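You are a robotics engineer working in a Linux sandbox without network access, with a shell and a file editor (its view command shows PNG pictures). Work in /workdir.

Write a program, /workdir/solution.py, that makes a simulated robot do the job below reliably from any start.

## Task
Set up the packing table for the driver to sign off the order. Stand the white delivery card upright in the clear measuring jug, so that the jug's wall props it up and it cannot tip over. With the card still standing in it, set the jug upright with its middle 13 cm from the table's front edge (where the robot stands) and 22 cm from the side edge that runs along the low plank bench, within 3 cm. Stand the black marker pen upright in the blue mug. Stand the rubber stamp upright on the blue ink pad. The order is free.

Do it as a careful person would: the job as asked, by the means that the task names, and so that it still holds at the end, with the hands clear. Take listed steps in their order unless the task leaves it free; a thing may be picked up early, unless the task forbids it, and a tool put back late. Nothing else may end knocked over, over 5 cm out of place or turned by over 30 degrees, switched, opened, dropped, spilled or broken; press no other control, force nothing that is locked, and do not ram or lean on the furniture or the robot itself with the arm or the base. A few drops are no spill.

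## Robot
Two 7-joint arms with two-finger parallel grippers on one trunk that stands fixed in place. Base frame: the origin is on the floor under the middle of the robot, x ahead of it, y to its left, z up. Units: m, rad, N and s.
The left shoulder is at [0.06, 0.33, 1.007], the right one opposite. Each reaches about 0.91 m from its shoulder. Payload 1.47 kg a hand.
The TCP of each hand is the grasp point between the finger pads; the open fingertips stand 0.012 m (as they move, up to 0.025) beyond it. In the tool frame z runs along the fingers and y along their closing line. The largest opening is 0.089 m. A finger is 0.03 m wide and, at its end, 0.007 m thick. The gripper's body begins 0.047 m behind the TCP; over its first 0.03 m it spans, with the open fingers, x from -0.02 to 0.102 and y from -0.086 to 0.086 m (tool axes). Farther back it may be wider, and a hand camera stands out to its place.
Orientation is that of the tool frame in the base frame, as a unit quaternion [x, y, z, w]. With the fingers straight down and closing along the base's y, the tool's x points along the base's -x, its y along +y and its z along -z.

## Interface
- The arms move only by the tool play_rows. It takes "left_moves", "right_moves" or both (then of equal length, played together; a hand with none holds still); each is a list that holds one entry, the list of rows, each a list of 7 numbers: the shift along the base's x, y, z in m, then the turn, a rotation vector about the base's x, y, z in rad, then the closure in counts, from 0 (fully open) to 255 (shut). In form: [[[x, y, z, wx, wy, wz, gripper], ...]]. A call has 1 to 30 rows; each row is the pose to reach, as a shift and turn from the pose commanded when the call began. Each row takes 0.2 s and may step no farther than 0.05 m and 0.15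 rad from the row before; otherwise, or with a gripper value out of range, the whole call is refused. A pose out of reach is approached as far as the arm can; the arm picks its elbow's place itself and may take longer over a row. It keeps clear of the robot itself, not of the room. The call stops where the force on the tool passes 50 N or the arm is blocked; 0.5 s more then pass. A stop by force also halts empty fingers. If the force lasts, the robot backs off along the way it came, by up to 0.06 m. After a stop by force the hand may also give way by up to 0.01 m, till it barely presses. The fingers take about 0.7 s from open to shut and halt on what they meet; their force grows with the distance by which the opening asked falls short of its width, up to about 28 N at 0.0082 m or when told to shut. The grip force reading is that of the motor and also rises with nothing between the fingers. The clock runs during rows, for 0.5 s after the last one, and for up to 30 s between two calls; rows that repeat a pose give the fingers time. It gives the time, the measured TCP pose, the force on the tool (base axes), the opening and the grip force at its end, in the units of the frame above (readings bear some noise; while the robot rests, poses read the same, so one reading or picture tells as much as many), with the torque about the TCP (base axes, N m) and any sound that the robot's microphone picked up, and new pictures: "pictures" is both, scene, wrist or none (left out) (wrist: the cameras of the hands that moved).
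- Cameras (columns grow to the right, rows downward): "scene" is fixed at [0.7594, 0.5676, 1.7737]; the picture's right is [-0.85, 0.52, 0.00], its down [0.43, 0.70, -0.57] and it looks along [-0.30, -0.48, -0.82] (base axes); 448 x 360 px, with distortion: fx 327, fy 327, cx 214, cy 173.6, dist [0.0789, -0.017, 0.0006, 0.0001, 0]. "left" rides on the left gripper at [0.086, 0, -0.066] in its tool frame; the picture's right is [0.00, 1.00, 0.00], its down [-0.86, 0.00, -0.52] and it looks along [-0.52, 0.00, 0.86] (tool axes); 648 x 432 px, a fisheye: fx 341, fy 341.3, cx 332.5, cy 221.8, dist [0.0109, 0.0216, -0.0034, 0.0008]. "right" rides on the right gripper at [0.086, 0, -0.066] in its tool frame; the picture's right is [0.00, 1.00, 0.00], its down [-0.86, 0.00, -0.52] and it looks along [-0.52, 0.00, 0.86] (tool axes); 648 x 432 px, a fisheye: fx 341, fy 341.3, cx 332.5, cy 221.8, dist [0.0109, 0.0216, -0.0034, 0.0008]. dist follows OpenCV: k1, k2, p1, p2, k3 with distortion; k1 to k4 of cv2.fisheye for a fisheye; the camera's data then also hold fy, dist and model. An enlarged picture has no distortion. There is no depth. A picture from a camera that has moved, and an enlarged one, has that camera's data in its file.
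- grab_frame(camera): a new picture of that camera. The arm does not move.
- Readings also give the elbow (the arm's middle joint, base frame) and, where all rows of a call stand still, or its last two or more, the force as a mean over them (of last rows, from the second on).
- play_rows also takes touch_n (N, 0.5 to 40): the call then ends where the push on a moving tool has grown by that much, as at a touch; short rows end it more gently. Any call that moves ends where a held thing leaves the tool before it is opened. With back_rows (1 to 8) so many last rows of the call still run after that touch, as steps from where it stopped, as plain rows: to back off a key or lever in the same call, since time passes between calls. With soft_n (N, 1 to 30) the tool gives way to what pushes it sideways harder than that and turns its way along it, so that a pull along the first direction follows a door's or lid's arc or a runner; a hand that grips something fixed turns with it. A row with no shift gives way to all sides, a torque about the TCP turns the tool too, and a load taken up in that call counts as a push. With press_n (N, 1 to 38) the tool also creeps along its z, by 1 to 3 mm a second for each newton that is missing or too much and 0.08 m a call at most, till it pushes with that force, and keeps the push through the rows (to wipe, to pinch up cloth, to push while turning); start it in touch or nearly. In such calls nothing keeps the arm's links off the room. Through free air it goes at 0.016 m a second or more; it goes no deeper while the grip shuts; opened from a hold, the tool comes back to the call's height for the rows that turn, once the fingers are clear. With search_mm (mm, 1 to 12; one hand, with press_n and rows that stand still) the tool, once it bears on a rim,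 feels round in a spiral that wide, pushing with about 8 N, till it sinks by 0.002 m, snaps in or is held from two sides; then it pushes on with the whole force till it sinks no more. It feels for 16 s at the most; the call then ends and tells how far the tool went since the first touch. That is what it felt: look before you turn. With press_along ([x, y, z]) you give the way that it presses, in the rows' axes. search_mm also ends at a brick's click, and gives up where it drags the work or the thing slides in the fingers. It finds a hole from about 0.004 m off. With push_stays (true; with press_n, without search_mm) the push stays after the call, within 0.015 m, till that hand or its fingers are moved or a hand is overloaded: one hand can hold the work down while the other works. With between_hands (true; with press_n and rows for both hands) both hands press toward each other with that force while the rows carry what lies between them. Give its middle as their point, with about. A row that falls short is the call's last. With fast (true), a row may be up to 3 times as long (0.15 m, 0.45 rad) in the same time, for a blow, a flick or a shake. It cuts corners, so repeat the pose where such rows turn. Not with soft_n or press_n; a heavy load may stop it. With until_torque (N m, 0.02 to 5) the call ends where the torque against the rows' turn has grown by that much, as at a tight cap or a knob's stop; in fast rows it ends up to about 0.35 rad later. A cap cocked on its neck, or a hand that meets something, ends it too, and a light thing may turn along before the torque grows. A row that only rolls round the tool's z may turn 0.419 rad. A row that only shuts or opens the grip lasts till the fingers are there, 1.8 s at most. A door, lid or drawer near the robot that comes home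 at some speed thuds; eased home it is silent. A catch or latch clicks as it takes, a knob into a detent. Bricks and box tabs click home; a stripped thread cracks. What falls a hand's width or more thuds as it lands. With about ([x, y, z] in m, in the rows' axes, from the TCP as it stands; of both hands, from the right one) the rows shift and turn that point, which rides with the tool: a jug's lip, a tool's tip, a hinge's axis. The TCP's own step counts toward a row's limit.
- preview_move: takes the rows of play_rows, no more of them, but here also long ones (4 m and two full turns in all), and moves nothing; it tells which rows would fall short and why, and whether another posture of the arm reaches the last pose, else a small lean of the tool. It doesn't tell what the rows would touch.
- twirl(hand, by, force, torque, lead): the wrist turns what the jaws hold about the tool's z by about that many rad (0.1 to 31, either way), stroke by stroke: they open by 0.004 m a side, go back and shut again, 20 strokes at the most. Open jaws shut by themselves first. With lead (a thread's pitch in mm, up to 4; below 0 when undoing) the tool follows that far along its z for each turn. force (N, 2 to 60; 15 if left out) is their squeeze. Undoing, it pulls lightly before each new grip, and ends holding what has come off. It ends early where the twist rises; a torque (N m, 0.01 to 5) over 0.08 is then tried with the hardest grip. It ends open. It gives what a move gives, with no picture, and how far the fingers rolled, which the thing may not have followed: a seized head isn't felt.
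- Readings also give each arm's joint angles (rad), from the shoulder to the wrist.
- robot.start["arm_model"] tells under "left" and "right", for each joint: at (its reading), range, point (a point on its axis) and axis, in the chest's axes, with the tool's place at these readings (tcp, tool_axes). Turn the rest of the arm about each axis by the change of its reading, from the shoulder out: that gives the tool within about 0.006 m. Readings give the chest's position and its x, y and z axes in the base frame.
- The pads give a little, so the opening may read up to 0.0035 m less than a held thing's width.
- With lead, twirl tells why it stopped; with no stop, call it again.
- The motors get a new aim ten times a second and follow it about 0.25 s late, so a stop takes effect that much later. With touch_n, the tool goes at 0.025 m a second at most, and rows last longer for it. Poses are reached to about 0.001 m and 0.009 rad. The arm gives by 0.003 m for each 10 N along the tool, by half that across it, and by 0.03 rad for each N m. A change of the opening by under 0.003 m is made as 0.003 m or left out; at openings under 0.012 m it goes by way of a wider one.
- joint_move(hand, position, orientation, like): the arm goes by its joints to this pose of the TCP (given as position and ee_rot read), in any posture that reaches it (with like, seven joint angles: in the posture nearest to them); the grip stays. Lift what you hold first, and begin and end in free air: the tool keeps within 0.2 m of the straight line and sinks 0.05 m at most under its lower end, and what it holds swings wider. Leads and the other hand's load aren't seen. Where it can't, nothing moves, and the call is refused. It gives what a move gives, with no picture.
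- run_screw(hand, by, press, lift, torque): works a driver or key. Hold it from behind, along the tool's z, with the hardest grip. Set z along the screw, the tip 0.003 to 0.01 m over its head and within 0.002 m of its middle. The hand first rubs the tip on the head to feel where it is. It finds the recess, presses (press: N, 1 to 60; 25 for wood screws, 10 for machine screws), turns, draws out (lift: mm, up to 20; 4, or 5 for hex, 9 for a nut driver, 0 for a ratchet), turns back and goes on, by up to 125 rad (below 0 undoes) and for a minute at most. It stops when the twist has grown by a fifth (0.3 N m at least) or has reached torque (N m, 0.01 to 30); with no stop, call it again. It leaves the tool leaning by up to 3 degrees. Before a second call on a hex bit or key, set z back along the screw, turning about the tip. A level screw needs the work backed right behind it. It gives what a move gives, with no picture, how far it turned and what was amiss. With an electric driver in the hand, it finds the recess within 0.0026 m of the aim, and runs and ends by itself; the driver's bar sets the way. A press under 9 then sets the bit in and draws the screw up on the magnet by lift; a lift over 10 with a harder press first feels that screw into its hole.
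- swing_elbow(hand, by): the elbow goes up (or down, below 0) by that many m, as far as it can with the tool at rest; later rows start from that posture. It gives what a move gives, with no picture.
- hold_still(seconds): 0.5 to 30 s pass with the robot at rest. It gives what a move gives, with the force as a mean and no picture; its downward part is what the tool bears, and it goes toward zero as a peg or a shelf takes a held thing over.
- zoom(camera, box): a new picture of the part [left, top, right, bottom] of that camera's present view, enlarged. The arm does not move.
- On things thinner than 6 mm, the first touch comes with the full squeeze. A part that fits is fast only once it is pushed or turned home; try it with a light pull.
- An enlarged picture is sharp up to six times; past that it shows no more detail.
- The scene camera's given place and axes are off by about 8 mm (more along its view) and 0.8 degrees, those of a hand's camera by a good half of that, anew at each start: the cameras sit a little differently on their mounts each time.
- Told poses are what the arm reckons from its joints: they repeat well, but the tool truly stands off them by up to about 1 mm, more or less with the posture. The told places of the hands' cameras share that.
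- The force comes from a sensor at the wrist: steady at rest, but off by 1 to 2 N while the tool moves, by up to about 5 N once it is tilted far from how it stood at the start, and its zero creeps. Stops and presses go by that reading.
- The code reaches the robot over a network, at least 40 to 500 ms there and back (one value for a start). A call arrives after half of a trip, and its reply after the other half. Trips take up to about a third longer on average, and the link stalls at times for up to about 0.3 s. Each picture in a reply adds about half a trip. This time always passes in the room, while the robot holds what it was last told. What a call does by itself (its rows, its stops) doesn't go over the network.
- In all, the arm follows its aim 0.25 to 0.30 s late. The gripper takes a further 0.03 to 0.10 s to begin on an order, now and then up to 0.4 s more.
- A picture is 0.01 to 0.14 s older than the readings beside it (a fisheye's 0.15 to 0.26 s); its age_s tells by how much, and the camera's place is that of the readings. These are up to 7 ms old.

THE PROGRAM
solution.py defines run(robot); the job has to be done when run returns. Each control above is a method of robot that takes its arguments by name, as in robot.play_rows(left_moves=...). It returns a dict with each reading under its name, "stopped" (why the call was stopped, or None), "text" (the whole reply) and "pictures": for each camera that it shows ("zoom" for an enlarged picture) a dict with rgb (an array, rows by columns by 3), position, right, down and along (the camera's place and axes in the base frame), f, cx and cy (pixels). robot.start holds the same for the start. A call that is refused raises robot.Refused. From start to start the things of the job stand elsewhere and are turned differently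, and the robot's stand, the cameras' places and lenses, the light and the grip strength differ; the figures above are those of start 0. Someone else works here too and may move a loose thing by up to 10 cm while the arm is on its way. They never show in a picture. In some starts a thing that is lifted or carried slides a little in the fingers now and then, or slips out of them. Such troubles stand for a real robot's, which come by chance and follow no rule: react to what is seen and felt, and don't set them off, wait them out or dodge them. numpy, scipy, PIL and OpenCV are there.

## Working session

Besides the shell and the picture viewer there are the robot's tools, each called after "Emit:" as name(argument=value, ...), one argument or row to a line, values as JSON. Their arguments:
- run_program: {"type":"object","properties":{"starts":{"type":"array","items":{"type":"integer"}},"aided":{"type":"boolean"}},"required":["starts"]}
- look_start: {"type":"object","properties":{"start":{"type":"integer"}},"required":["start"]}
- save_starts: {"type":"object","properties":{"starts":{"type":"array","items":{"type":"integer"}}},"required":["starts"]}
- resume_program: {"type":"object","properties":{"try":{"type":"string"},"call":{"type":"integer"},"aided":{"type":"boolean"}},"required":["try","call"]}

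Start 0 reads:
clock: 0.0
left_position: [0.3455, 0.1837, 1.2705]
left_ee_rot: [0.0, 1.0, -0.001, 0.001]
left_ft_force: [0.0, 0.0, 0.0]
left_ft_torque: [0.0, 0.0, 0.0]
left_gripper_width: 0.0888
left_finger_force: 0.0
left_joint angles: [1.037, -0.323, -0.379, 1.422, -0.131, 2.016, -2.522]
left_elbow: [0.053, 0.3798, 1.3]
right_position: [0.303, -0.1042, 1.269]
right_ee_rot: [0.0, 1.0, 0.0, 0.0]
right_ft_force: [0.0, 0.0, 0.0]
right_ft_torque: [0.0, 0.0, 0.0]
right_gripper_width: 0.0888
right_finger_force: 0.1
right_joint angles: [0.672, -0.258, 0.056, 1.403, 0.016, 1.997, -2.409]
right_elbow: [0.0391, -0.3431, 1.3041]
chest position: [0.0, -0.0, 1.0071]
chest axes: [[1.0, 0.0, 0.0], [0.0, 1.0, 0.0], [0.0, 0.0, 1.0]]
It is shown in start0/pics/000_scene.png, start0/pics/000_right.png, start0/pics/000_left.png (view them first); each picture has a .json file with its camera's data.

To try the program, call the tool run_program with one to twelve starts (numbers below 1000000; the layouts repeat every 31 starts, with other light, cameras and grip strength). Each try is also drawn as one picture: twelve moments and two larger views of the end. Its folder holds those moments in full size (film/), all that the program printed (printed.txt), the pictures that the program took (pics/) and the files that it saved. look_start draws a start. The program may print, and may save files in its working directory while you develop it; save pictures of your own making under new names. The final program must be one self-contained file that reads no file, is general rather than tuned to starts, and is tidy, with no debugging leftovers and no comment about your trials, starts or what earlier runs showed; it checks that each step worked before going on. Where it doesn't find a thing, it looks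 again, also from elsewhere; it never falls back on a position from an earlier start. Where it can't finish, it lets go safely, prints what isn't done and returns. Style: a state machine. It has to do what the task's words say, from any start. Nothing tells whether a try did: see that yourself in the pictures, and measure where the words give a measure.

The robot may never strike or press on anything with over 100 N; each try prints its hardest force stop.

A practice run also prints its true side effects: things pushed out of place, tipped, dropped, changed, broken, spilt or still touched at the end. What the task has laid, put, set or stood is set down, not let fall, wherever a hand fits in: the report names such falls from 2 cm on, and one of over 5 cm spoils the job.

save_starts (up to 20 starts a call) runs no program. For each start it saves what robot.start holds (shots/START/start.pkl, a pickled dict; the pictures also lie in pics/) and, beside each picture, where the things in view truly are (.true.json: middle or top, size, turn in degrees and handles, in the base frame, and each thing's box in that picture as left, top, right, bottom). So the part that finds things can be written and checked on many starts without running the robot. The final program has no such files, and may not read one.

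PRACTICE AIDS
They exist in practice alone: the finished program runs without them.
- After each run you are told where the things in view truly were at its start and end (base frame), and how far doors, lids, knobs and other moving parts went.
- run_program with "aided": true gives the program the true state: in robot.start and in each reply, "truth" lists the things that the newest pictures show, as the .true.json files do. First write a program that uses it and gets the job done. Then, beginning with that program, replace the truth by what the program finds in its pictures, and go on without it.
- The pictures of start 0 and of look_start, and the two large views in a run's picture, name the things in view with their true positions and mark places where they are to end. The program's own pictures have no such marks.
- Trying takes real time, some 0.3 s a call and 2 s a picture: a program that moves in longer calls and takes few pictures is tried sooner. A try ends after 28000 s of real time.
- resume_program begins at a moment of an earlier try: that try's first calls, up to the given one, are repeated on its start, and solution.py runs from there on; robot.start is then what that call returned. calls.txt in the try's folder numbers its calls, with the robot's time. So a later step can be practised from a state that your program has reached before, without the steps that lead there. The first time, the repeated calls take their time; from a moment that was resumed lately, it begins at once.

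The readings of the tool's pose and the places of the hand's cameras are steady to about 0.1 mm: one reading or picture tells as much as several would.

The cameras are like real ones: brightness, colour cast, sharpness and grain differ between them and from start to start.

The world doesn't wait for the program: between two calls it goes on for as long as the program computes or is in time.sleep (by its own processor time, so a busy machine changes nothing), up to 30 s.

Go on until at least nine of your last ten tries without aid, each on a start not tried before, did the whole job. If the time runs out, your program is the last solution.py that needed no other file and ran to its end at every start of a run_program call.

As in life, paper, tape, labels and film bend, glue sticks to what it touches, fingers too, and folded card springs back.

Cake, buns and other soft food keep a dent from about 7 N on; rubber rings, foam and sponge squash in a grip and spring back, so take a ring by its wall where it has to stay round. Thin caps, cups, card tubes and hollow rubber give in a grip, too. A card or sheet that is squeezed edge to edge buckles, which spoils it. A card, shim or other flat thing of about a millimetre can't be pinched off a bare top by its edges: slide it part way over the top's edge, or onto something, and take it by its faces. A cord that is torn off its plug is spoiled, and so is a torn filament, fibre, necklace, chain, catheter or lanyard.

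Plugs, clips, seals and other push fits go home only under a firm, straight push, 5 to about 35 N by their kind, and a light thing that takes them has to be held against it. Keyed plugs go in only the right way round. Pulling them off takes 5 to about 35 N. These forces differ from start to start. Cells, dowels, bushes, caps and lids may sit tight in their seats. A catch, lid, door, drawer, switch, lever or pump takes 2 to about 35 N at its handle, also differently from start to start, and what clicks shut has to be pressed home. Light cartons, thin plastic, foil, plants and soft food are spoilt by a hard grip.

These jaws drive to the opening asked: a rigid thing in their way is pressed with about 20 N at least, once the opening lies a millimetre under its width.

```bash
cd /workdir; ls -laR . | head -50; cat start0/pics/*.json; nproc; free -g; python3 -V; pip list 2>/dev/null
```

```text
.:
total 16
drwxr-xr-x  4 agent agent 4096 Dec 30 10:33 .
drwxr-xr-x 22 root  root  4096 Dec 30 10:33 ..
drwxr-xr-x  2 agent agent 4096 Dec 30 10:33 pics
drwxr-xr-x  3 agent agent 4096 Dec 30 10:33 start0

./pics:
total 8
drwxr-xr-x 2 agent agent 4096 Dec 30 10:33 .
drwxr-xr-x 4 agent agent 4096 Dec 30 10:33 ..

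./start0:
total 12
drwxr-xr-x 3 agent agent 4096 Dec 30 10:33 .
drwxr-xr-x 4 agent agent 4096 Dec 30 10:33 ..
drwxr-xr-x 2 agent agent 4096 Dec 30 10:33 pics

./start0/pics:
total 968
drwxr-xr-x 2 agent agent   4096 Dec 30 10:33 .
drwxr-xr-x 3 agent agent   4096 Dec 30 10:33 ..
-rw-r--r-- 1 agent agent    271 Jan  1  1970 000_left.json
-rw-r--r-- 1 agent agent 375815 Jan  1  1970 000_left.png
-rw-r--r-- 1 agent agent    272 Jan  1  1970 000_right.json
-rw-r--r-- 1 agent agent 332653 Jan  1  1970 000_right.png
-rw-r--r-- 1 agent agent    274 Jan  1  1970 000_scene.json
-rw-r--r-- 1 agent agent 255680 Jan  1  1970 000_scene.png
{"position": [0.2588, 0.1841, 1.3376], "right": [0.0013, 1.0, -0.0009], "down": [0.8559, -0.0007, 0.517], "along": [0.517, -0.0015, -0.8559], "f": 341.0, "cx": 332.5, "cy": 221.8, "fy": 341.3, "dist": [0.0109, 0.0216, -0.0034, 0.0008], "model": "fisheye", "age_s": 0.207}{"position": [0.217, -0.104, 1.3348], "right": [0.0016, 1.0, -0.0003], "down": [0.8566, -0.0012, 0.5161], "along": [0.5161, -0.0011, -0.8566], "f": 341.0, "cx": 332.5, "cy": 221.8, "fy": 341.3, "dist": [0.0109, 0.0216, -0.0034, 0.0008], "model": "fisheye", "age_s": 0.182}{"position": [0.7594, 0.5676, 1.7737], "right": [-0.8534, 0.5212, 0.0], "down": [0.4293, 0.7029, -0.5672], "along": [-0.2956, -0.484, -0.8236], "f": 327.0, "cx": 214.0, "cy": 173.6, "fy": 327.0, "dist": [0.0789, -0.017, 0.0006, 0.0001, 0], "model": "radial", "age_s": 0.071}2
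               total        used        free      shared  buff/cache   available
Mem:               3           0           3           0           0           3
Swap:              0           0           0
Python 3.13.15
```

View /workdir/start0/pics/000_scene.png

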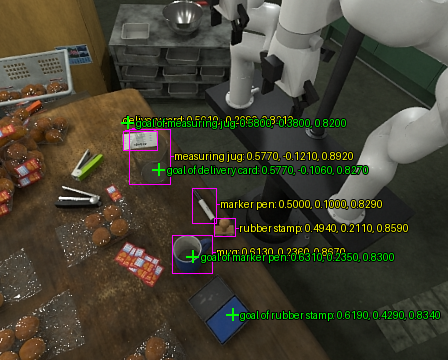

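View /workdir/start0/pics/000_right.png

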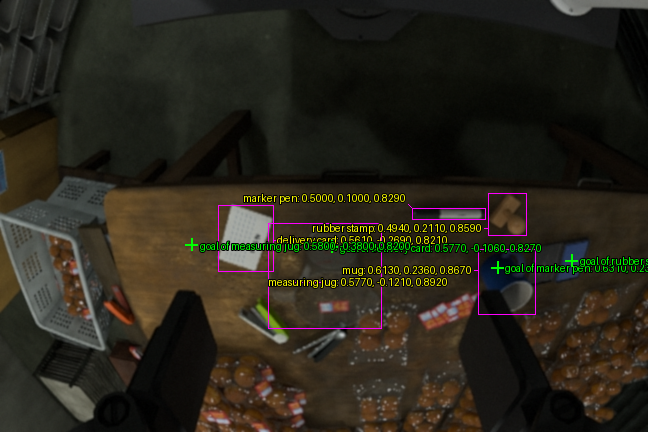

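View /workdir/start0/pics/000_left.png

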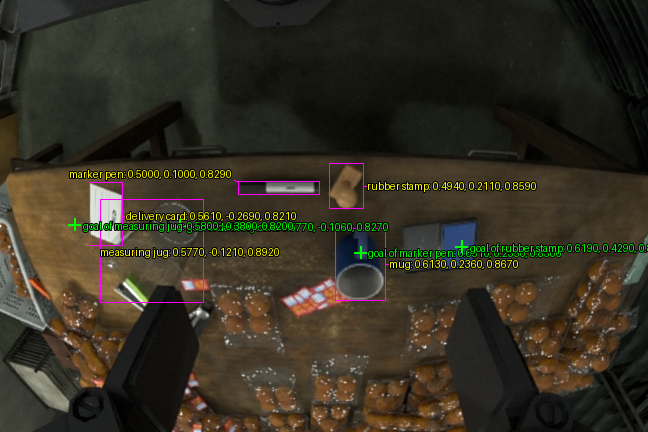

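Emit:
save_starts(
  starts=[0,1,2,3,4,5,6,7,8,9,10,11,12,13,14,15,16,17,18,19],
)

```text
shots/0: start.pkl, pics/000_scene.true.json, pics/000_right.true.json, pics/000_left.true.json
shots/1: start.pkl, pics/000_scene.true.json, pics/000_right.true.json, pics/000_left.true.json
shots/2: start.pkl, pics/000_scene.true.json, pics/000_right.true.json, pics/000_left.true.json
shots/3: start.pkl, pics/000_scene.true.json, pics/000_right.true.json, pics/000_left.true.json
shots/4: start.pkl, pics/000_scene.true.json, pics/000_right.true.json, pics/000_left.true.json
shots/5: start.pkl, pics/000_scene.true.json, pics/000_right.true.json, pics/000_left.true.json
shots/6: start.pkl, pics/000_scene.true.json, pics/000_right.true.json, pics/000_left.true.json
shots/7: start.pkl, pics/000_scene.true.json, pics/000_right.true.json, pics/000_left.true.json
shots/8: start.pkl, pics/000_scene.true.json, pics/000_right.true.json, pics/000_left.true.json
shots/9: start.pkl, pics/000_scene.true.json, pics/000_right.true.json, pics/000_left.true.json
shots/10: start.pkl, pics/000_scene.true.json, pics/000_right.true.json, pics/000_left.true.json
shots/11: start.pkl, pics/000_scene.true.json, pics/000_right.true.json, pics/000_left.true.json
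shots/12: start.pkl, pics/000_scene.true.json, pics/000_right.true.json, pics/000_left.true.json
shots/13: start.pkl, pics/000_scene.true.json, pics/000_right.true.json, pics/000_left.true.json
shots/14: start.pkl, pics/000_scene.true.json, pics/000_right.true.json, pics/000_left.true.json
shots/15: start.pkl, pics/000_scene.true.json, pics/000_right.true.json, pics/000_left.true.json
shots/16: start.pkl, pics/000_scene.true.json, pics/000_right.true.json, pics/000_left.true.json
shots/17: start.pkl, pics/000_scene.true.json, pics/000_right.true.json, pics/000_left.true.json
shots/18: start.pkl, pics/000_scene.true.json, pics/000_right.true.json, pics/000_left.true.json
shots/19: start.pkl, pics/000_scene.true.json, pics/000_right.true.json, pics/000_left.true.json
```

Emit:
save_starts(
  starts=[20,21,22,23,24,25,26,27,28,29,30],
)

```text
shots/20: start.pkl, pics/000_scene.true.json, pics/000_right.true.json, pics/000_left.true.json
shots/21: start.pkl, pics/000_scene.true.json, pics/000_right.true.json, pics/000_left.true.json
shots/22: start.pkl, pics/000_scene.true.json, pics/000_right.true.json, pics/000_left.true.json
shots/23: start.pkl, pics/000_scene.true.json, pics/000_right.true.json, pics/000_left.true.json
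shots/24: start.pkl, pics/000_scene.true.json, pics/000_right.true.json, pics/000_left.true.json
shots/25: start.pkl, pics/000_scene.true.json, pics/000_right.true.json, pics/000_left.true.json
shots/26: start.pkl, pics/000_scene.true.json, pics/000_right.true.json, pics/000_left.true.json
shots/27: start.pkl, pics/000_scene.true.json, pics/000_right.true.json, pics/000_left.true.json
shots/28: start.pkl, pics/000_scene.true.json, pics/000_right.true.json, pics/000_left.true.json
shots/29: start.pkl, pics/000_scene.true.json, pics/000_right.true.json, pics/000_left.true.json
shots/30: start.pkl, pics/000_scene.true.json, pics/000_right.true.json, pics/000_left.true.json
```

```bash
cd /workdir; mkdir -p dev view; cat > dev/summ.py <<'E'
import json,pickle,glob,sys
import numpy as np
for s in sorted(int(p.split('/')[1]) for p in glob.glob('shots/*/start.pkl')):
    T={}
    for c in ('scene','left','right'):
        for t in json.load(open(f'shots/{s}/pics/000_{c}.true.json'))['things']: T[t['name']]=t
    d=pickle.load(open(f'shots/{s}/start.pkl','rb'))
    o=[]
    for n in ("packing table front","delivery card","measuring jug","marker pen","mug","rubber stamp","ink pad"):
        t=T.get(n)
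        if not t: o.append(n[:4]+' none'); continue
        c=t.get('centre',t.get('top'))
        o.append(f"{n.split()[-1][:5]} {c[0]:.3f},{c[1]:.3f},{c[2]:.3f},{t['yaw']:.0f}")
    print(s,' | '.join(o), [n for n in T if n not in ("packing table front","delivery card","measuring jug","marker pen","mug","rubber stamp","ink pad")])
    print('    ',[T[n]['size'] for n in ("packing table front","delivery card","measuring jug","marker pen","mug","rubber stamp","ink pad") if n in T])
    print('    ',d['left_position'],d['right_position'],d['pictures']['scene']['position'],d['pictures']['scene']['along'],d['pictures']['scene']['f'],d['pictures']['scene']['rgb'].shape,d['pictures']['left']['f'],d['pictures']['left']['rgb'].shape,d['pictures']['left']['model'])
E
python3 dev/summ.py
```

```text
0 front 0.585,0.150,0.820,-90 | card 0.561,-0.269,0.821,-22 | jug 0.577,-0.121,0.892,-90 | pen 0.500,0.100,0.829,-90 | mug 0.613,0.236,0.867,177 | stamp 0.494,0.211,0.859,151 | pad 0.619,0.429,0.834,-171 []
     [[1.2, 0.23], [0.127, 0.076, 0.002], [0.173, 0.12, 0.145], [0.135, 0.02, 0.018], [0.116, 0.078, 0.095], [0.062, 0.032, 0.078], [0.096, 0.058]]
     [0.3455, 0.1837, 1.2705] [0.303, -0.1042, 1.269] [0.7594 0.5676 1.7737] [-0.2956 -0.484  -0.8236] 327.0 (360, 448, 3) 341.0 (432, 648, 3) fisheye
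1 front 0.635,0.150,0.820,-90 | card 0.632,-0.208,0.821,-3 | jug 0.650,-0.015,0.892,-90 | pen 0.544,0.061,0.829,-97 | mug 0.648,0.206,0.867,-147 | stamp 0.650,0.357,0.859,136 | pad 0.660,0.551,0.834,136 []
     [[1.2, 0.23], [0.127, 0.076, 0.002], [0.173, 0.12, 0.145], [0.135, 0.02, 0.018], [0.116, 0.078, 0.095], [0.062, 0.032, 0.078], [0.096, 0.058]]
     [0.3321, 0.2074, 1.2588] [0.3838, -0.0762, 1.1797] [1.3639 0.1805 1.6072] [-0.8134 -0.0809 -0.5761] 330.2 (360, 448, 3) 341.0 (432, 648, 3) fisheye
2 front 0.635,0.200,0.820,-90 | card 0.596,-0.225,0.821,-104 | jug 0.620,-0.037,0.892,-90 | pen 0.548,0.227,0.829,-108 | mug 0.656,0.229,0.867,-74 | stamp 0.552,0.555,0.859,53 | pad 0.690,0.425,0.834,-24 []
     [[1.2, 0.23], [0.127, 0.076, 0.002], [0.173, 0.12, 0.145], [0.135, 0.02, 0.018], [0.116, 0.078, 0.095], [0.062, 0.032, 0.078], [0.096, 0.058]]
     [0.3069, 0.2431, 1.2291] [0.3715, -0.1238, 1.2177] [ 0.864  -0.3339  1.8373] [-0.3822  0.3549 -0.8532] 367.4 (360, 448, 3) 341.0 (432, 648, 3) fisheye
3 front 0.685,0.100,0.820,-90 | card 0.656,-0.330,0.821,-88 | jug 0.708,-0.098,0.892,-90 | pen 0.703,0.063,0.829,5 | mug 0.722,0.162,0.867,-27 | stamp 0.643,0.278,0.859,-149 | pad 0.683,0.410,0.834,-77 []
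     [[1.2, 0.23], [0.127, 0.076, 0.002], [0.173, 0.12, 0.145], [0.135, 0.02, 0.018], [0.116, 0.078, 0.095], [0.062, 0.032, 0.078], [0.096, 0.058]]
     [0.3446, 0.1852, 1.2251] [0.3515, -0.1725, 1.2708] [0.7735 0.5213 1.8333] [-0.2263 -0.4552 -0.8612] 311.0 (360, 448, 3) 341.0 (432, 648, 3) fisheye
4 front 0.585,0.200,0.820,-90 | card 0.588,-0.277,0.821,120 | jug 0.609,0.020,0.892,-90 | pen 0.483,0.194,0.829,114 | mug 0.604,0.197,0.867,-140 | stamp 0.489,0.374,0.859,-91 | pad 0.590,0.404,0.834,-34 []
     [[1.2, 0.23], [0.127, 0.076, 0.002], [0.173, 0.12, 0.145], [0.135, 0.02, 0.018], [0.116, 0.078, 0.095], [0.062, 0.032, 0.078], [0.096, 0.058]]
     [0.3333, 0.2047, 1.1948] [0.3115, -0.0724, 1.2476] [ 0.7268 -0.4806  1.7845] [-0.2837  0.4308 -0.8567] 348.0 (360, 448, 3) 341.0 (432, 648, 3) fisheye
5 front 0.585,0.100,0.820,-90 | card 0.537,-0.306,0.821,-134 | jug 0.592,-0.040,0.892,-90 | pen 0.490,0.090,0.829,-74 | mug 0.598,0.116,0.867,-11 | stamp 0.535,0.414,0.859,19 | pad 0.602,0.267,0.834,90 []
     [[1.2, 0.23], [0.127, 0.076, 0.002], [0.173, 0.12, 0.145], [0.135, 0.02, 0.018], [0.116, 0.078, 0.095], [0.062, 0.032, 0.078], [0.096, 0.058]]
     [0.2865, 0.1427, 1.2725] [0.3498, -0.1753, 1.2353] [ 0.7002 -0.5241  1.7756] [-0.3039  0.4592 -0.8347] 321.3 (360, 448, 3) 341.0 (432, 648, 3) fisheye
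6 front 0.685,0.150,0.820,-90 | card 0.654,-0.277,0.821,34 | jug 0.701,-0.054,0.892,-90 | pen 0.579,0.004,0.829,-110 | mug 0.716,0.136,0.867,5 | stamp 0.664,0.310,0.859,-35 | pad 0.679,0.455,0.834,56 []
     [[1.2, 0.23], [0.127, 0.076, 0.002], [0.173, 0.12, 0.145], [0.135, 0.02, 0.018], [0.116, 0.078, 0.095], [0.062, 0.032, 0.078], [0.096, 0.058]]
     [0.3645, 0.1436, 1.2035] [0.3686, -0.1332, 1.2472] [ 0.9641 -0.6228  1.5958] [-0.4479  0.5727 -0.6866] 366.6 (360, 448, 3) 341.0 (432, 648, 3) fisheye
7 front 0.585,0.200,0.820,-90 | card 0.555,-0.240,0.821,-101 | jug 0.584,-0.011,0.892,-90 | pen 0.559,0.158,0.829,178 | mug 0.638,0.230,0.867,0 | stamp 0.508,0.276,0.859,-61 | pad 0.589,0.415,0.834,-47 []
     [[1.2, 0.23], [0.127, 0.076, 0.002], [0.173, 0.12, 0.145], [0.135, 0.02, 0.018], [0.116, 0.078, 0.095], [0.062, 0.032, 0.078], [0.096, 0.058]]
     [0.33, 0.2099, 1.196] [0.3661, -0.1387, 1.2355] [ 1.2112 -0.3229  2.0411] [-0.5552  0.2503 -0.7932] 488.5 (360, 448, 3) 341.0 (432, 648, 3) fisheye
8 front 0.635,0.150,0.820,-90 | card 0.603,-0.302,0.821,133 | jug 0.659,-0.045,0.892,-90 | pen 0.527,0.132,0.829,-114 | mug 0.669,0.192,0.867,-21 | stamp 0.637,0.330,0.859,78 | pad 0.636,0.479,0.834,82 []
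     [[1.2, 0.23], [0.127, 0.076, 0.002], [0.173, 0.12, 0.145], [0.135, 0.02, 0.018], [0.116, 0.078, 0.095], [0.062, 0.032, 0.078], [0.096, 0.058]]
     [0.3317, 0.2084, 1.2847] [0.3629, -0.147, 1.2419] [ 0.7515 -0.5757  1.7548] [-0.2853  0.5381 -0.7931] 311.0 (360, 448, 3) 341.0 (432, 648, 3) fisheye
9 front 0.635,0.150,0.820,-90 | card 0.601,-0.147,0.821,15 | jug 0.636,0.008,0.892,-90 | pen 0.540,0.108,0.829,-86 | mug 0.688,0.180,0.867,0 | stamp 0.598,0.480,0.859,1 | pad 0.682,0.369,0.834,97 []
     [[1.2, 0.23], [0.127, 0.076, 0.002], [0.173, 0.12, 0.145], [0.135, 0.02, 0.018], [0.116, 0.078, 0.095], [0.062, 0.032, 0.078], [0.096, 0.058]]
     [0.3526, 0.1707, 1.2135] [0.3037, -0.1019, 1.2665] [0.6495 0.6481 1.7463] [-0.142  -0.565  -0.8128] 312.2 (360, 448, 3) 341.0 (432, 648, 3) fisheye
10 front 0.585,0.100,0.820,-90 | card 0.579,-0.337,0.821,-94 | jug 0.613,-0.080,0.892,-90 | pen 0.494,0.008,0.829,86 | mug 0.605,0.103,0.867,84 | stamp 0.565,0.424,0.859,14 | pad 0.662,0.266,0.834,11 []
     [[1.2, 0.23], [0.127, 0.076, 0.002], [0.173, 0.12, 0.145], [0.135, 0.02, 0.018], [0.116, 0.078, 0.095], [0.062, 0.032, 0.078], [0.096, 0.058]]
     [0.3624, 0.1475, 1.2105] [0.3537, -0.1679, 1.2269] [0.9    0.4887 1.7491] [-0.3849 -0.4811 -0.7876] 367.3 (360, 448, 3) 341.0 (432, 648, 3) fisheye
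11 front 0.585,0.200,0.820,-90 | card 0.568,-0.182,0.821,152 | jug 0.603,0.067,0.892,-90 | pen 0.493,0.088,0.829,71 | mug 0.641,0.235,0.867,-95 | stamp 0.665,0.328,0.859,-6 | pad 0.576,0.477,0.834,-130 []
     [[1.2, 0.23], [0.127, 0.076, 0.002], [0.173, 0.12, 0.145], [0.135, 0.02, 0.018], [0.116, 0.078, 0.095], [0.062, 0.032, 0.078], [0.096, 0.058]]
     [0.3404, 0.1936, 1.2354] [0.3152, -0.0559, 1.2221] [1.0876 0.6528 2.0676] [-0.4461 -0.4088 -0.7961] 488.5 (360, 448, 3) 341.0 (432, 648, 3) fisheye
12 front 0.685,0.100,0.820,-90 | card 0.663,-0.366,0.821,38 | jug 0.724,-0.079,0.892,-90 | pen 0.571,-0.010,0.829,-107 | mug 0.719,0.164,0.867,8 | stamp 0.585,0.187,0.859,-74 | pad 0.652,0.326,0.834,-33 []
     [[1.2, 0.23], [0.127, 0.076, 0.002], [0.173, 0.12, 0.145], [0.135, 0.02, 0.018], [0.116, 0.078, 0.095], [0.062, 0.032, 0.078], [0.096, 0.058]]
     [0.3062, 0.0938, 1.2749] [0.3534, -0.168, 1.2317] [1.4176 0.0161 2.0165] [-0.6767 -0.06   -0.7338] 488.5 (360, 448, 3) 341.0 (432, 648, 3) fisheye
13 front 0.685,0.150,0.820,-90 | card 0.640,-0.256,0.821,29 | jug 0.688,-0.089,0.892,-90 | pen 0.567,0.031,0.829,99 | mug 0.620,0.178,0.867,-2 | stamp 0.632,0.489,0.859,-49 | pad 0.682,0.306,0.834,83 []
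     [[1.2, 0.23], [0.127, 0.076, 0.002], [0.173, 0.12, 0.145], [0.135, 0.02, 0.018], [0.116, 0.078, 0.095], [0.062, 0.032, 0.078], [0.096, 0.058]]
     [0.3405, 0.1932, 1.2268] [0.378, -0.1024, 1.2326] [1.2048 0.3996 1.6232] [-0.6751 -0.3597 -0.6441] 380.1 (360, 448, 3) 341.0 (432, 648, 3) fisheye
14 front 0.585,0.150,0.820,-90 | card 0.547,-0.304,0.821,-148 | jug 0.592,-0.045,0.892,-90 | pen 0.500,0.100,0.829,-90 | mug 0.591,0.176,0.867,-3 | stamp 0.689,0.344,0.859,127 | pad 0.548,0.524,0.834,96 []
     [[1.2, 0.23], [0.127, 0.076, 0.002], [0.173, 0.12, 0.145], [0.135, 0.02, 0.018], [0.116, 0.078, 0.095], [0.062, 0.032, 0.078], [0.096, 0.058]]
     [0.3444, 0.186, 1.178] [0.3685, -0.1327, 1.1882] [1.0141 1.3459 2.1293] [-0.3227 -0.6742 -0.6643] 488.5 (360, 448, 3) 341.0 (432, 648, 3) fisheye
15 front 0.685,0.100,0.820,-90 | card 0.669,-0.275,0.821,-64 | jug 0.695,-0.046,0.892,-90 | pen 0.592,0.124,0.829,-76 | mug 0.703,0.233,0.867,100 | stamp 0.611,0.245,0.859,-77 | pad 0.647,0.380,0.834,-66 []
     [[1.2, 0.23], [0.127, 0.076, 0.002], [0.173, 0.12, 0.145], [0.135, 0.02, 0.018], [0.116, 0.078, 0.095], [0.062, 0.032, 0.078], [0.096, 0.058]]
     [0.3599, 0.1552, 1.2225] [0.3672, -0.1352, 1.2002] [1.0664 0.3717 1.7506] [-0.5053 -0.366  -0.7815] 404.3 (360, 448, 3) 341.0 (432, 648, 3) fisheye
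16 front 0.635,0.100,0.820,-90 | card 0.592,-0.341,0.821,127 | jug 0.657,-0.081,0.892,-90 | pen 0.540,0.059,0.829,-74 | mug 0.664,0.129,0.867,-125 | stamp 0.527,0.371,0.859,135 | pad 0.669,0.303,0.834,-79 []
     [[1.2, 0.23], [0.127, 0.076, 0.002], [0.173, 0.12, 0.145], [0.135, 0.02, 0.018], [0.116, 0.078, 0.095], [0.062, 0.032, 0.078], [0.096, 0.058]]
     [0.3747, 0.1139, 1.1988] [0.3005, -0.1104, 1.2698] [ 0.7129 -0.6278  1.7234] [-0.2341  0.5294 -0.8154] 354.8 (360, 448, 3) 341.0 (432, 648, 3) fisheye
17 front 0.585,0.100,0.820,-90 | card 0.563,-0.214,0.821,-177 | jug 0.601,-0.039,0.892,-90 | pen 0.500,0.050,0.829,-90 | mug 0.630,0.145,0.867,-94 | stamp 0.586,0.377,0.859,150 | pad 0.584,0.280,0.834,-90 []
     [[1.2, 0.23], [0.127, 0.076, 0.002], [0.173, 0.12, 0.145], [0.135, 0.02, 0.018], [0.116, 0.078, 0.095], [0.062, 0.032, 0.078], [0.096, 0.058]]
     [0.3696, 0.1303, 1.1945] [0.2967, -0.1198, 1.2648] [ 0.9542 -0.3471  1.7592] [-0.5354  0.2668 -0.8013] 392.4 (360, 448, 3) 341.0 (432, 648, 3) fisheye
18 front 0.635,0.200,0.820,-90 | card 0.563,-0.288,0.821,37 | jug 0.624,0.011,0.892,-90 | pen 0.587,0.166,0.829,1 | mug 0.688,0.230,0.867,0 | stamp 0.565,0.210,0.859,-6 | pad 0.655,0.401,0.834,-25 []
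     [[1.2, 0.23], [0.127, 0.076, 0.002], [0.173, 0.12, 0.145], [0.135, 0.02, 0.018], [0.116, 0.078, 0.095], [0.062, 0.032, 0.078], [0.096, 0.058]]
     [0.3587, 0.1584, 1.1791] [0.2979, -0.1182, 1.2709] [1.1739 0.1195 1.6982] [-0.7076 -0.0907 -0.7007] 383.7 (360, 448, 3) 341.0 (432, 648, 3) fisheye
19 front 0.685,0.100,0.820,-90 | card 0.682,-0.344,0.821,79 | jug 0.730,-0.073,0.892,-90 | pen 0.638,0.058,0.829,85 | mug 0.738,0.130,0.867,0 | stamp 0.570,0.091,0.859,72 | pad 0.720,0.335,0.834,150 []
     [[1.2, 0.23], [0.127, 0.076, 0.002], [0.173, 0.12, 0.145], [0.135, 0.02, 0.018], [0.116, 0.078, 0.095], [0.062, 0.032, 0.078], [0.096, 0.058]]
     [0.377, 0.1032, 1.2026] [0.3421, -0.1912, 1.2011] [1.1557 0.3709 1.6547] [-0.5853 -0.3877 -0.7122] 379.1 (360, 448, 3) 341.0 (432, 648, 3) fisheye
20 front 0.635,0.150,0.820,-90 | card 0.630,-0.309,0.821,-100 | jug 0.651,-0.029,0.892,-90 | pen 0.679,0.137,0.829,-9 | mug 0.711,0.286,0.867,-89 | stamp 0.565,0.327,0.859,43 | pad 0.568,0.460,0.834,-105 []
     [[1.2, 0.23], [0.127, 0.076, 0.002], [0.173, 0.12, 0.145], [0.135, 0.02, 0.018], [0.116, 0.078, 0.095], [0.062, 0.032, 0.078], [0.096, 0.058]]
     [0.36, 0.1546, 1.1785] [0.363, -0.146, 1.244] [0.6396 0.759  1.6912] [-0.1694 -0.6301 -0.7578] 326.4 (360, 448, 3) 341.0 (432, 648, 3) fisheye
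21 front 0.635,0.150,0.820,-90 | card 0.581,-0.256,0.821,159 | jug 0.629,0.030,0.892,-90 | pen 0.523,0.072,0.829,89 | mug 0.688,0.180,0.867,0 | stamp 0.626,0.447,0.859,-70 | pad 0.634,0.330,0.834,-90 []
     [[1.2, 0.23], [0.127, 0.076, 0.002], [0.173, 0.12, 0.145], [0.135, 0.02, 0.018], [0.116, 0.078, 0.095], [0.062, 0.032, 0.078], [0.096, 0.058]]
     [0.3376, 0.1987, 1.2802] [0.3052, -0.0977, 1.2794] [ 0.8263 -0.6415  1.6123] [-0.4044  0.6247 -0.668 ] 335.1 (360, 448, 3) 341.0 (432, 648, 3) fisheye
22 front 0.685,0.100,0.820,-90 | card 0.659,-0.270,0.821,62 | jug 0.698,-0.091,0.892,-90 | pen 0.574,-0.058,0.829,-88 | mug 0.706,0.116,0.867,-6 | stamp 0.586,0.140,0.859,-118 | pad 0.593,0.378,0.834,-119 []
     [[1.2, 0.23], [0.127, 0.076, 0.002], [0.173, 0.12, 0.145], [0.135, 0.02, 0.018], [0.116, 0.078, 0.095], [0.062, 0.032, 0.078], [0.096, 0.058]]
     [0.3657, 0.1413, 1.2282] [0.3479, -0.1808, 1.2067] [ 1.0399 -1.2615  2.0483] [-0.3083  0.7044 -0.6393] 488.5 (360, 448, 3) 341.0 (432, 648, 3) fisheye
23 front 0.635,0.100,0.820,-90 | card 0.609,-0.264,0.821,27 | jug 0.628,-0.110,0.892,-90 | pen 0.574,0.103,0.829,-108 | mug 0.699,0.103,0.867,-81 | stamp 0.692,0.231,0.859,58 | pad 0.588,0.447,0.834,-146 []
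     [[1.2, 0.23], [0.127, 0.076, 0.002], [0.173, 0.12, 0.145], [0.135, 0.02, 0.018], [0.116, 0.078, 0.095], [0.062, 0.032, 0.078], [0.096, 0.058]]
     [0.3035, 0.102, 1.2738] [0.3511, -0.1732, 1.2683] [ 0.5773 -0.7262  1.6549] [-0.0894  0.6855 -0.7226] 346.5 (360, 448, 3) 341.0 (432, 648, 3) fisheye
24 front 0.685,0.150,0.820,-90 | card 0.632,-0.188,0.821,-56 | jug 0.684,0.021,0.892,-90 | pen 0.600,0.100,0.829,-90 | mug 0.630,0.276,0.867,-125 | stamp 0.745,0.277,0.859,-74 | pad 0.645,0.551,0.834,171 []
     [[1.2, 0.23], [0.127, 0.076, 0.002], [0.173, 0.12, 0.145], [0.135, 0.02, 0.018], [0.116, 0.078, 0.095], [0.062, 0.032, 0.078], [0.096, 0.058]]
     [0.3444, 0.1859, 1.1863] [0.382, -0.0854, 1.2151] [0.7266 0.919  1.5663] [-0.223  -0.7235 -0.6533] 331.4 (360, 448, 3) 341.0 (432, 648, 3) fisheye
25 front 0.685,0.150,0.820,-90 | card 0.661,-0.174,0.821,-59 | jug 0.686,0.021,0.892,-90 | pen 0.576,-0.007,0.829,85 | mug 0.738,0.180,0.867,0 | stamp 0.599,0.433,0.859,-115 | pad 0.584,0.299,0.834,-74 []
     [[1.2, 0.23], [0.127, 0.076, 0.002], [0.173, 0.12, 0.145], [0.135, 0.02, 0.018], [0.116, 0.078, 0.095], [0.062, 0.032, 0.078], [0.096, 0.058]]
     [0.4131, 0.2683, 1.2428] [0.363, -0.147, 1.2578] [0.8189 0.6046 1.7125] [-0.2979 -0.5584 -0.7742] 329.9 (360, 448, 3) 341.0 (432, 648, 3) fisheye
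26 front 0.635,0.150,0.820,-90 | card 0.630,-0.309,0.821,-157 | jug 0.661,-0.044,0.892,-90 | pen 0.561,0.058,0.829,-96 | mug 0.662,0.174,0.867,33 | stamp 0.524,0.225,0.859,179 | pad 0.691,0.488,0.834,106 []
     [[1.2, 0.23], [0.127, 0.076, 0.002], [0.173, 0.12, 0.145], [0.135, 0.02, 0.018], [0.116, 0.078, 0.095], [0.062, 0.032, 0.078], [0.096, 0.058]]
     [0.3464, 0.1828, 1.2639] [0.3556, -0.1642, 1.18] [ 0.648  -0.6098  1.7475] [-0.1601  0.576  -0.8016] 327.4 (360, 448, 3) 341.0 (432, 648, 3) fisheye
27 front 0.685,0.200,0.820,-90 | card 0.635,-0.217,0.821,-148 | jug 0.684,0.049,0.892,-90 | pen 0.565,0.061,0.829,95 | mug 0.718,0.218,0.867,-9 | stamp 0.687,0.330,0.859,-170 | pad 0.638,0.493,0.834,43 []
     [[1.2, 0.23], [0.127, 0.076, 0.002], [0.173, 0.12, 0.145], [0.135, 0.02, 0.018], [0.116, 0.078, 0.095], [0.062, 0.032, 0.078], [0.096, 0.058]]
     [0.3173, 0.2294, 1.2641] [0.3063, -0.0938, 1.2735] [ 0.7676 -0.6498  1.6207] [-0.2828  0.677  -0.6794] 337.5 (360, 448, 3) 341.0 (432, 648, 3) fisheye
28 front 0.585,0.100,0.820,-90 | card 0.533,-0.269,0.821,23 | jug 0.596,-0.049,0.892,-90 | pen 0.481,0.080,0.829,-119 | mug 0.636,0.128,0.867,-173 | stamp 0.479,0.238,0.859,128 | pad 0.614,0.323,0.834,-58 []
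     [[1.2, 0.23], [0.127, 0.076, 0.002], [0.173, 0.12, 0.145], [0.135, 0.02, 0.018], [0.116, 0.078, 0.095], [0.062, 0.032, 0.078], [0.096, 0.058]]
     [0.3723, 0.1216, 1.1912] [0.3541, -0.1682, 1.2099] [ 1.1697 -0.3578  2.0742] [-0.525   0.2235 -0.8212] 488.5 (360, 448, 3) 341.0 (432, 648, 3) fisheye
29 front 0.635,0.200,0.820,-90 | card 0.590,-0.167,0.821,-163 | jug 0.607,0.015,0.892,-90 | pen 0.520,0.184,0.829,-79 | mug 0.701,0.250,0.867,-82 | stamp 0.720,0.361,0.859,16 | pad 0.576,0.408,0.834,8 []
     [[1.2, 0.23], [0.127, 0.076, 0.002], [0.173, 0.12, 0.145], [0.135, 0.02, 0.018], [0.116, 0.078, 0.095], [0.062, 0.032, 0.078], [0.096, 0.058]]
     [0.3376, 0.1991, 1.2066] [0.3109, -0.0747, 1.2555] [ 1.18   -0.2141  1.6487] [-0.7106  0.2242 -0.667 ] 397.2 (360, 448, 3) 341.0 (432, 648, 3) fisheye
30 front 0.635,0.150,0.820,-90 | card 0.596,-0.280,0.821,-125 | jug 0.649,-0.032,0.892,-90 | pen 0.518,-0.098,0.829,91 | mug 0.637,0.157,0.867,103 | stamp 0.595,0.318,0.859,-46 | pad 0.609,0.493,0.834,42 []
     [[1.2, 0.23], [0.127, 0.076, 0.002], [0.173, 0.12, 0.145], [0.135, 0.02, 0.018], [0.116, 0.078, 0.095], [0.062, 0.032, 0.078], [0.096, 0.058]]
     [0.3544, 0.1675, 1.206] [0.3636, -0.1444, 1.2528] [1.0031 0.5487 1.75  ] [-0.4904 -0.4315 -0.7572] 369.2 (360, 448, 3) 341.0 (432, 648, 3) fisheye
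```

```bash
cd /workdir; cat > dev/mont.py <<'E'
import sys,cv2,numpy as np
def mont(files,out,cols,scale=1.0):
    ims=[cv2.imread(f) for f in files]
    h=max(i.shape[0] for i in ims); w=max(i.shape[1] for i in ims)
    rows=(len(ims)+cols-1)//cols
    M=np.zeros((rows*h,cols*w,3),np.uint8)
    for k,i in enumerate(ims):
        r,c=divmod(k,cols); M[r*h:r*h+i.shape[0],c*w:c*w+i.shape[1]]=i
    if scale!=1: M=cv2.resize(M,None,fx=scale,fy=scale,interpolation=cv2.INTER_AREA if scale<1 else cv2.INTER_CUBIC)
    cv2.imwrite(out,M)
if __name__=='__main__':
    mont(sys.argv[4:],sys.argv[1],int(sys.argv[2]),float(sys.argv[3]))
E
python3 dev/mont.py view/a.png 3 1 $(for s in 1 2 3; do echo shots/$s/pics/000_{scene,right,left}.png; done)
python3 dev/mont.py view/b.png 1 2 shots/0/pics/000_right.png
python3 dev/mont.py view/c.png 1 2.5 shots/0/pics/000_scene.png
```

```text
(no output)
```

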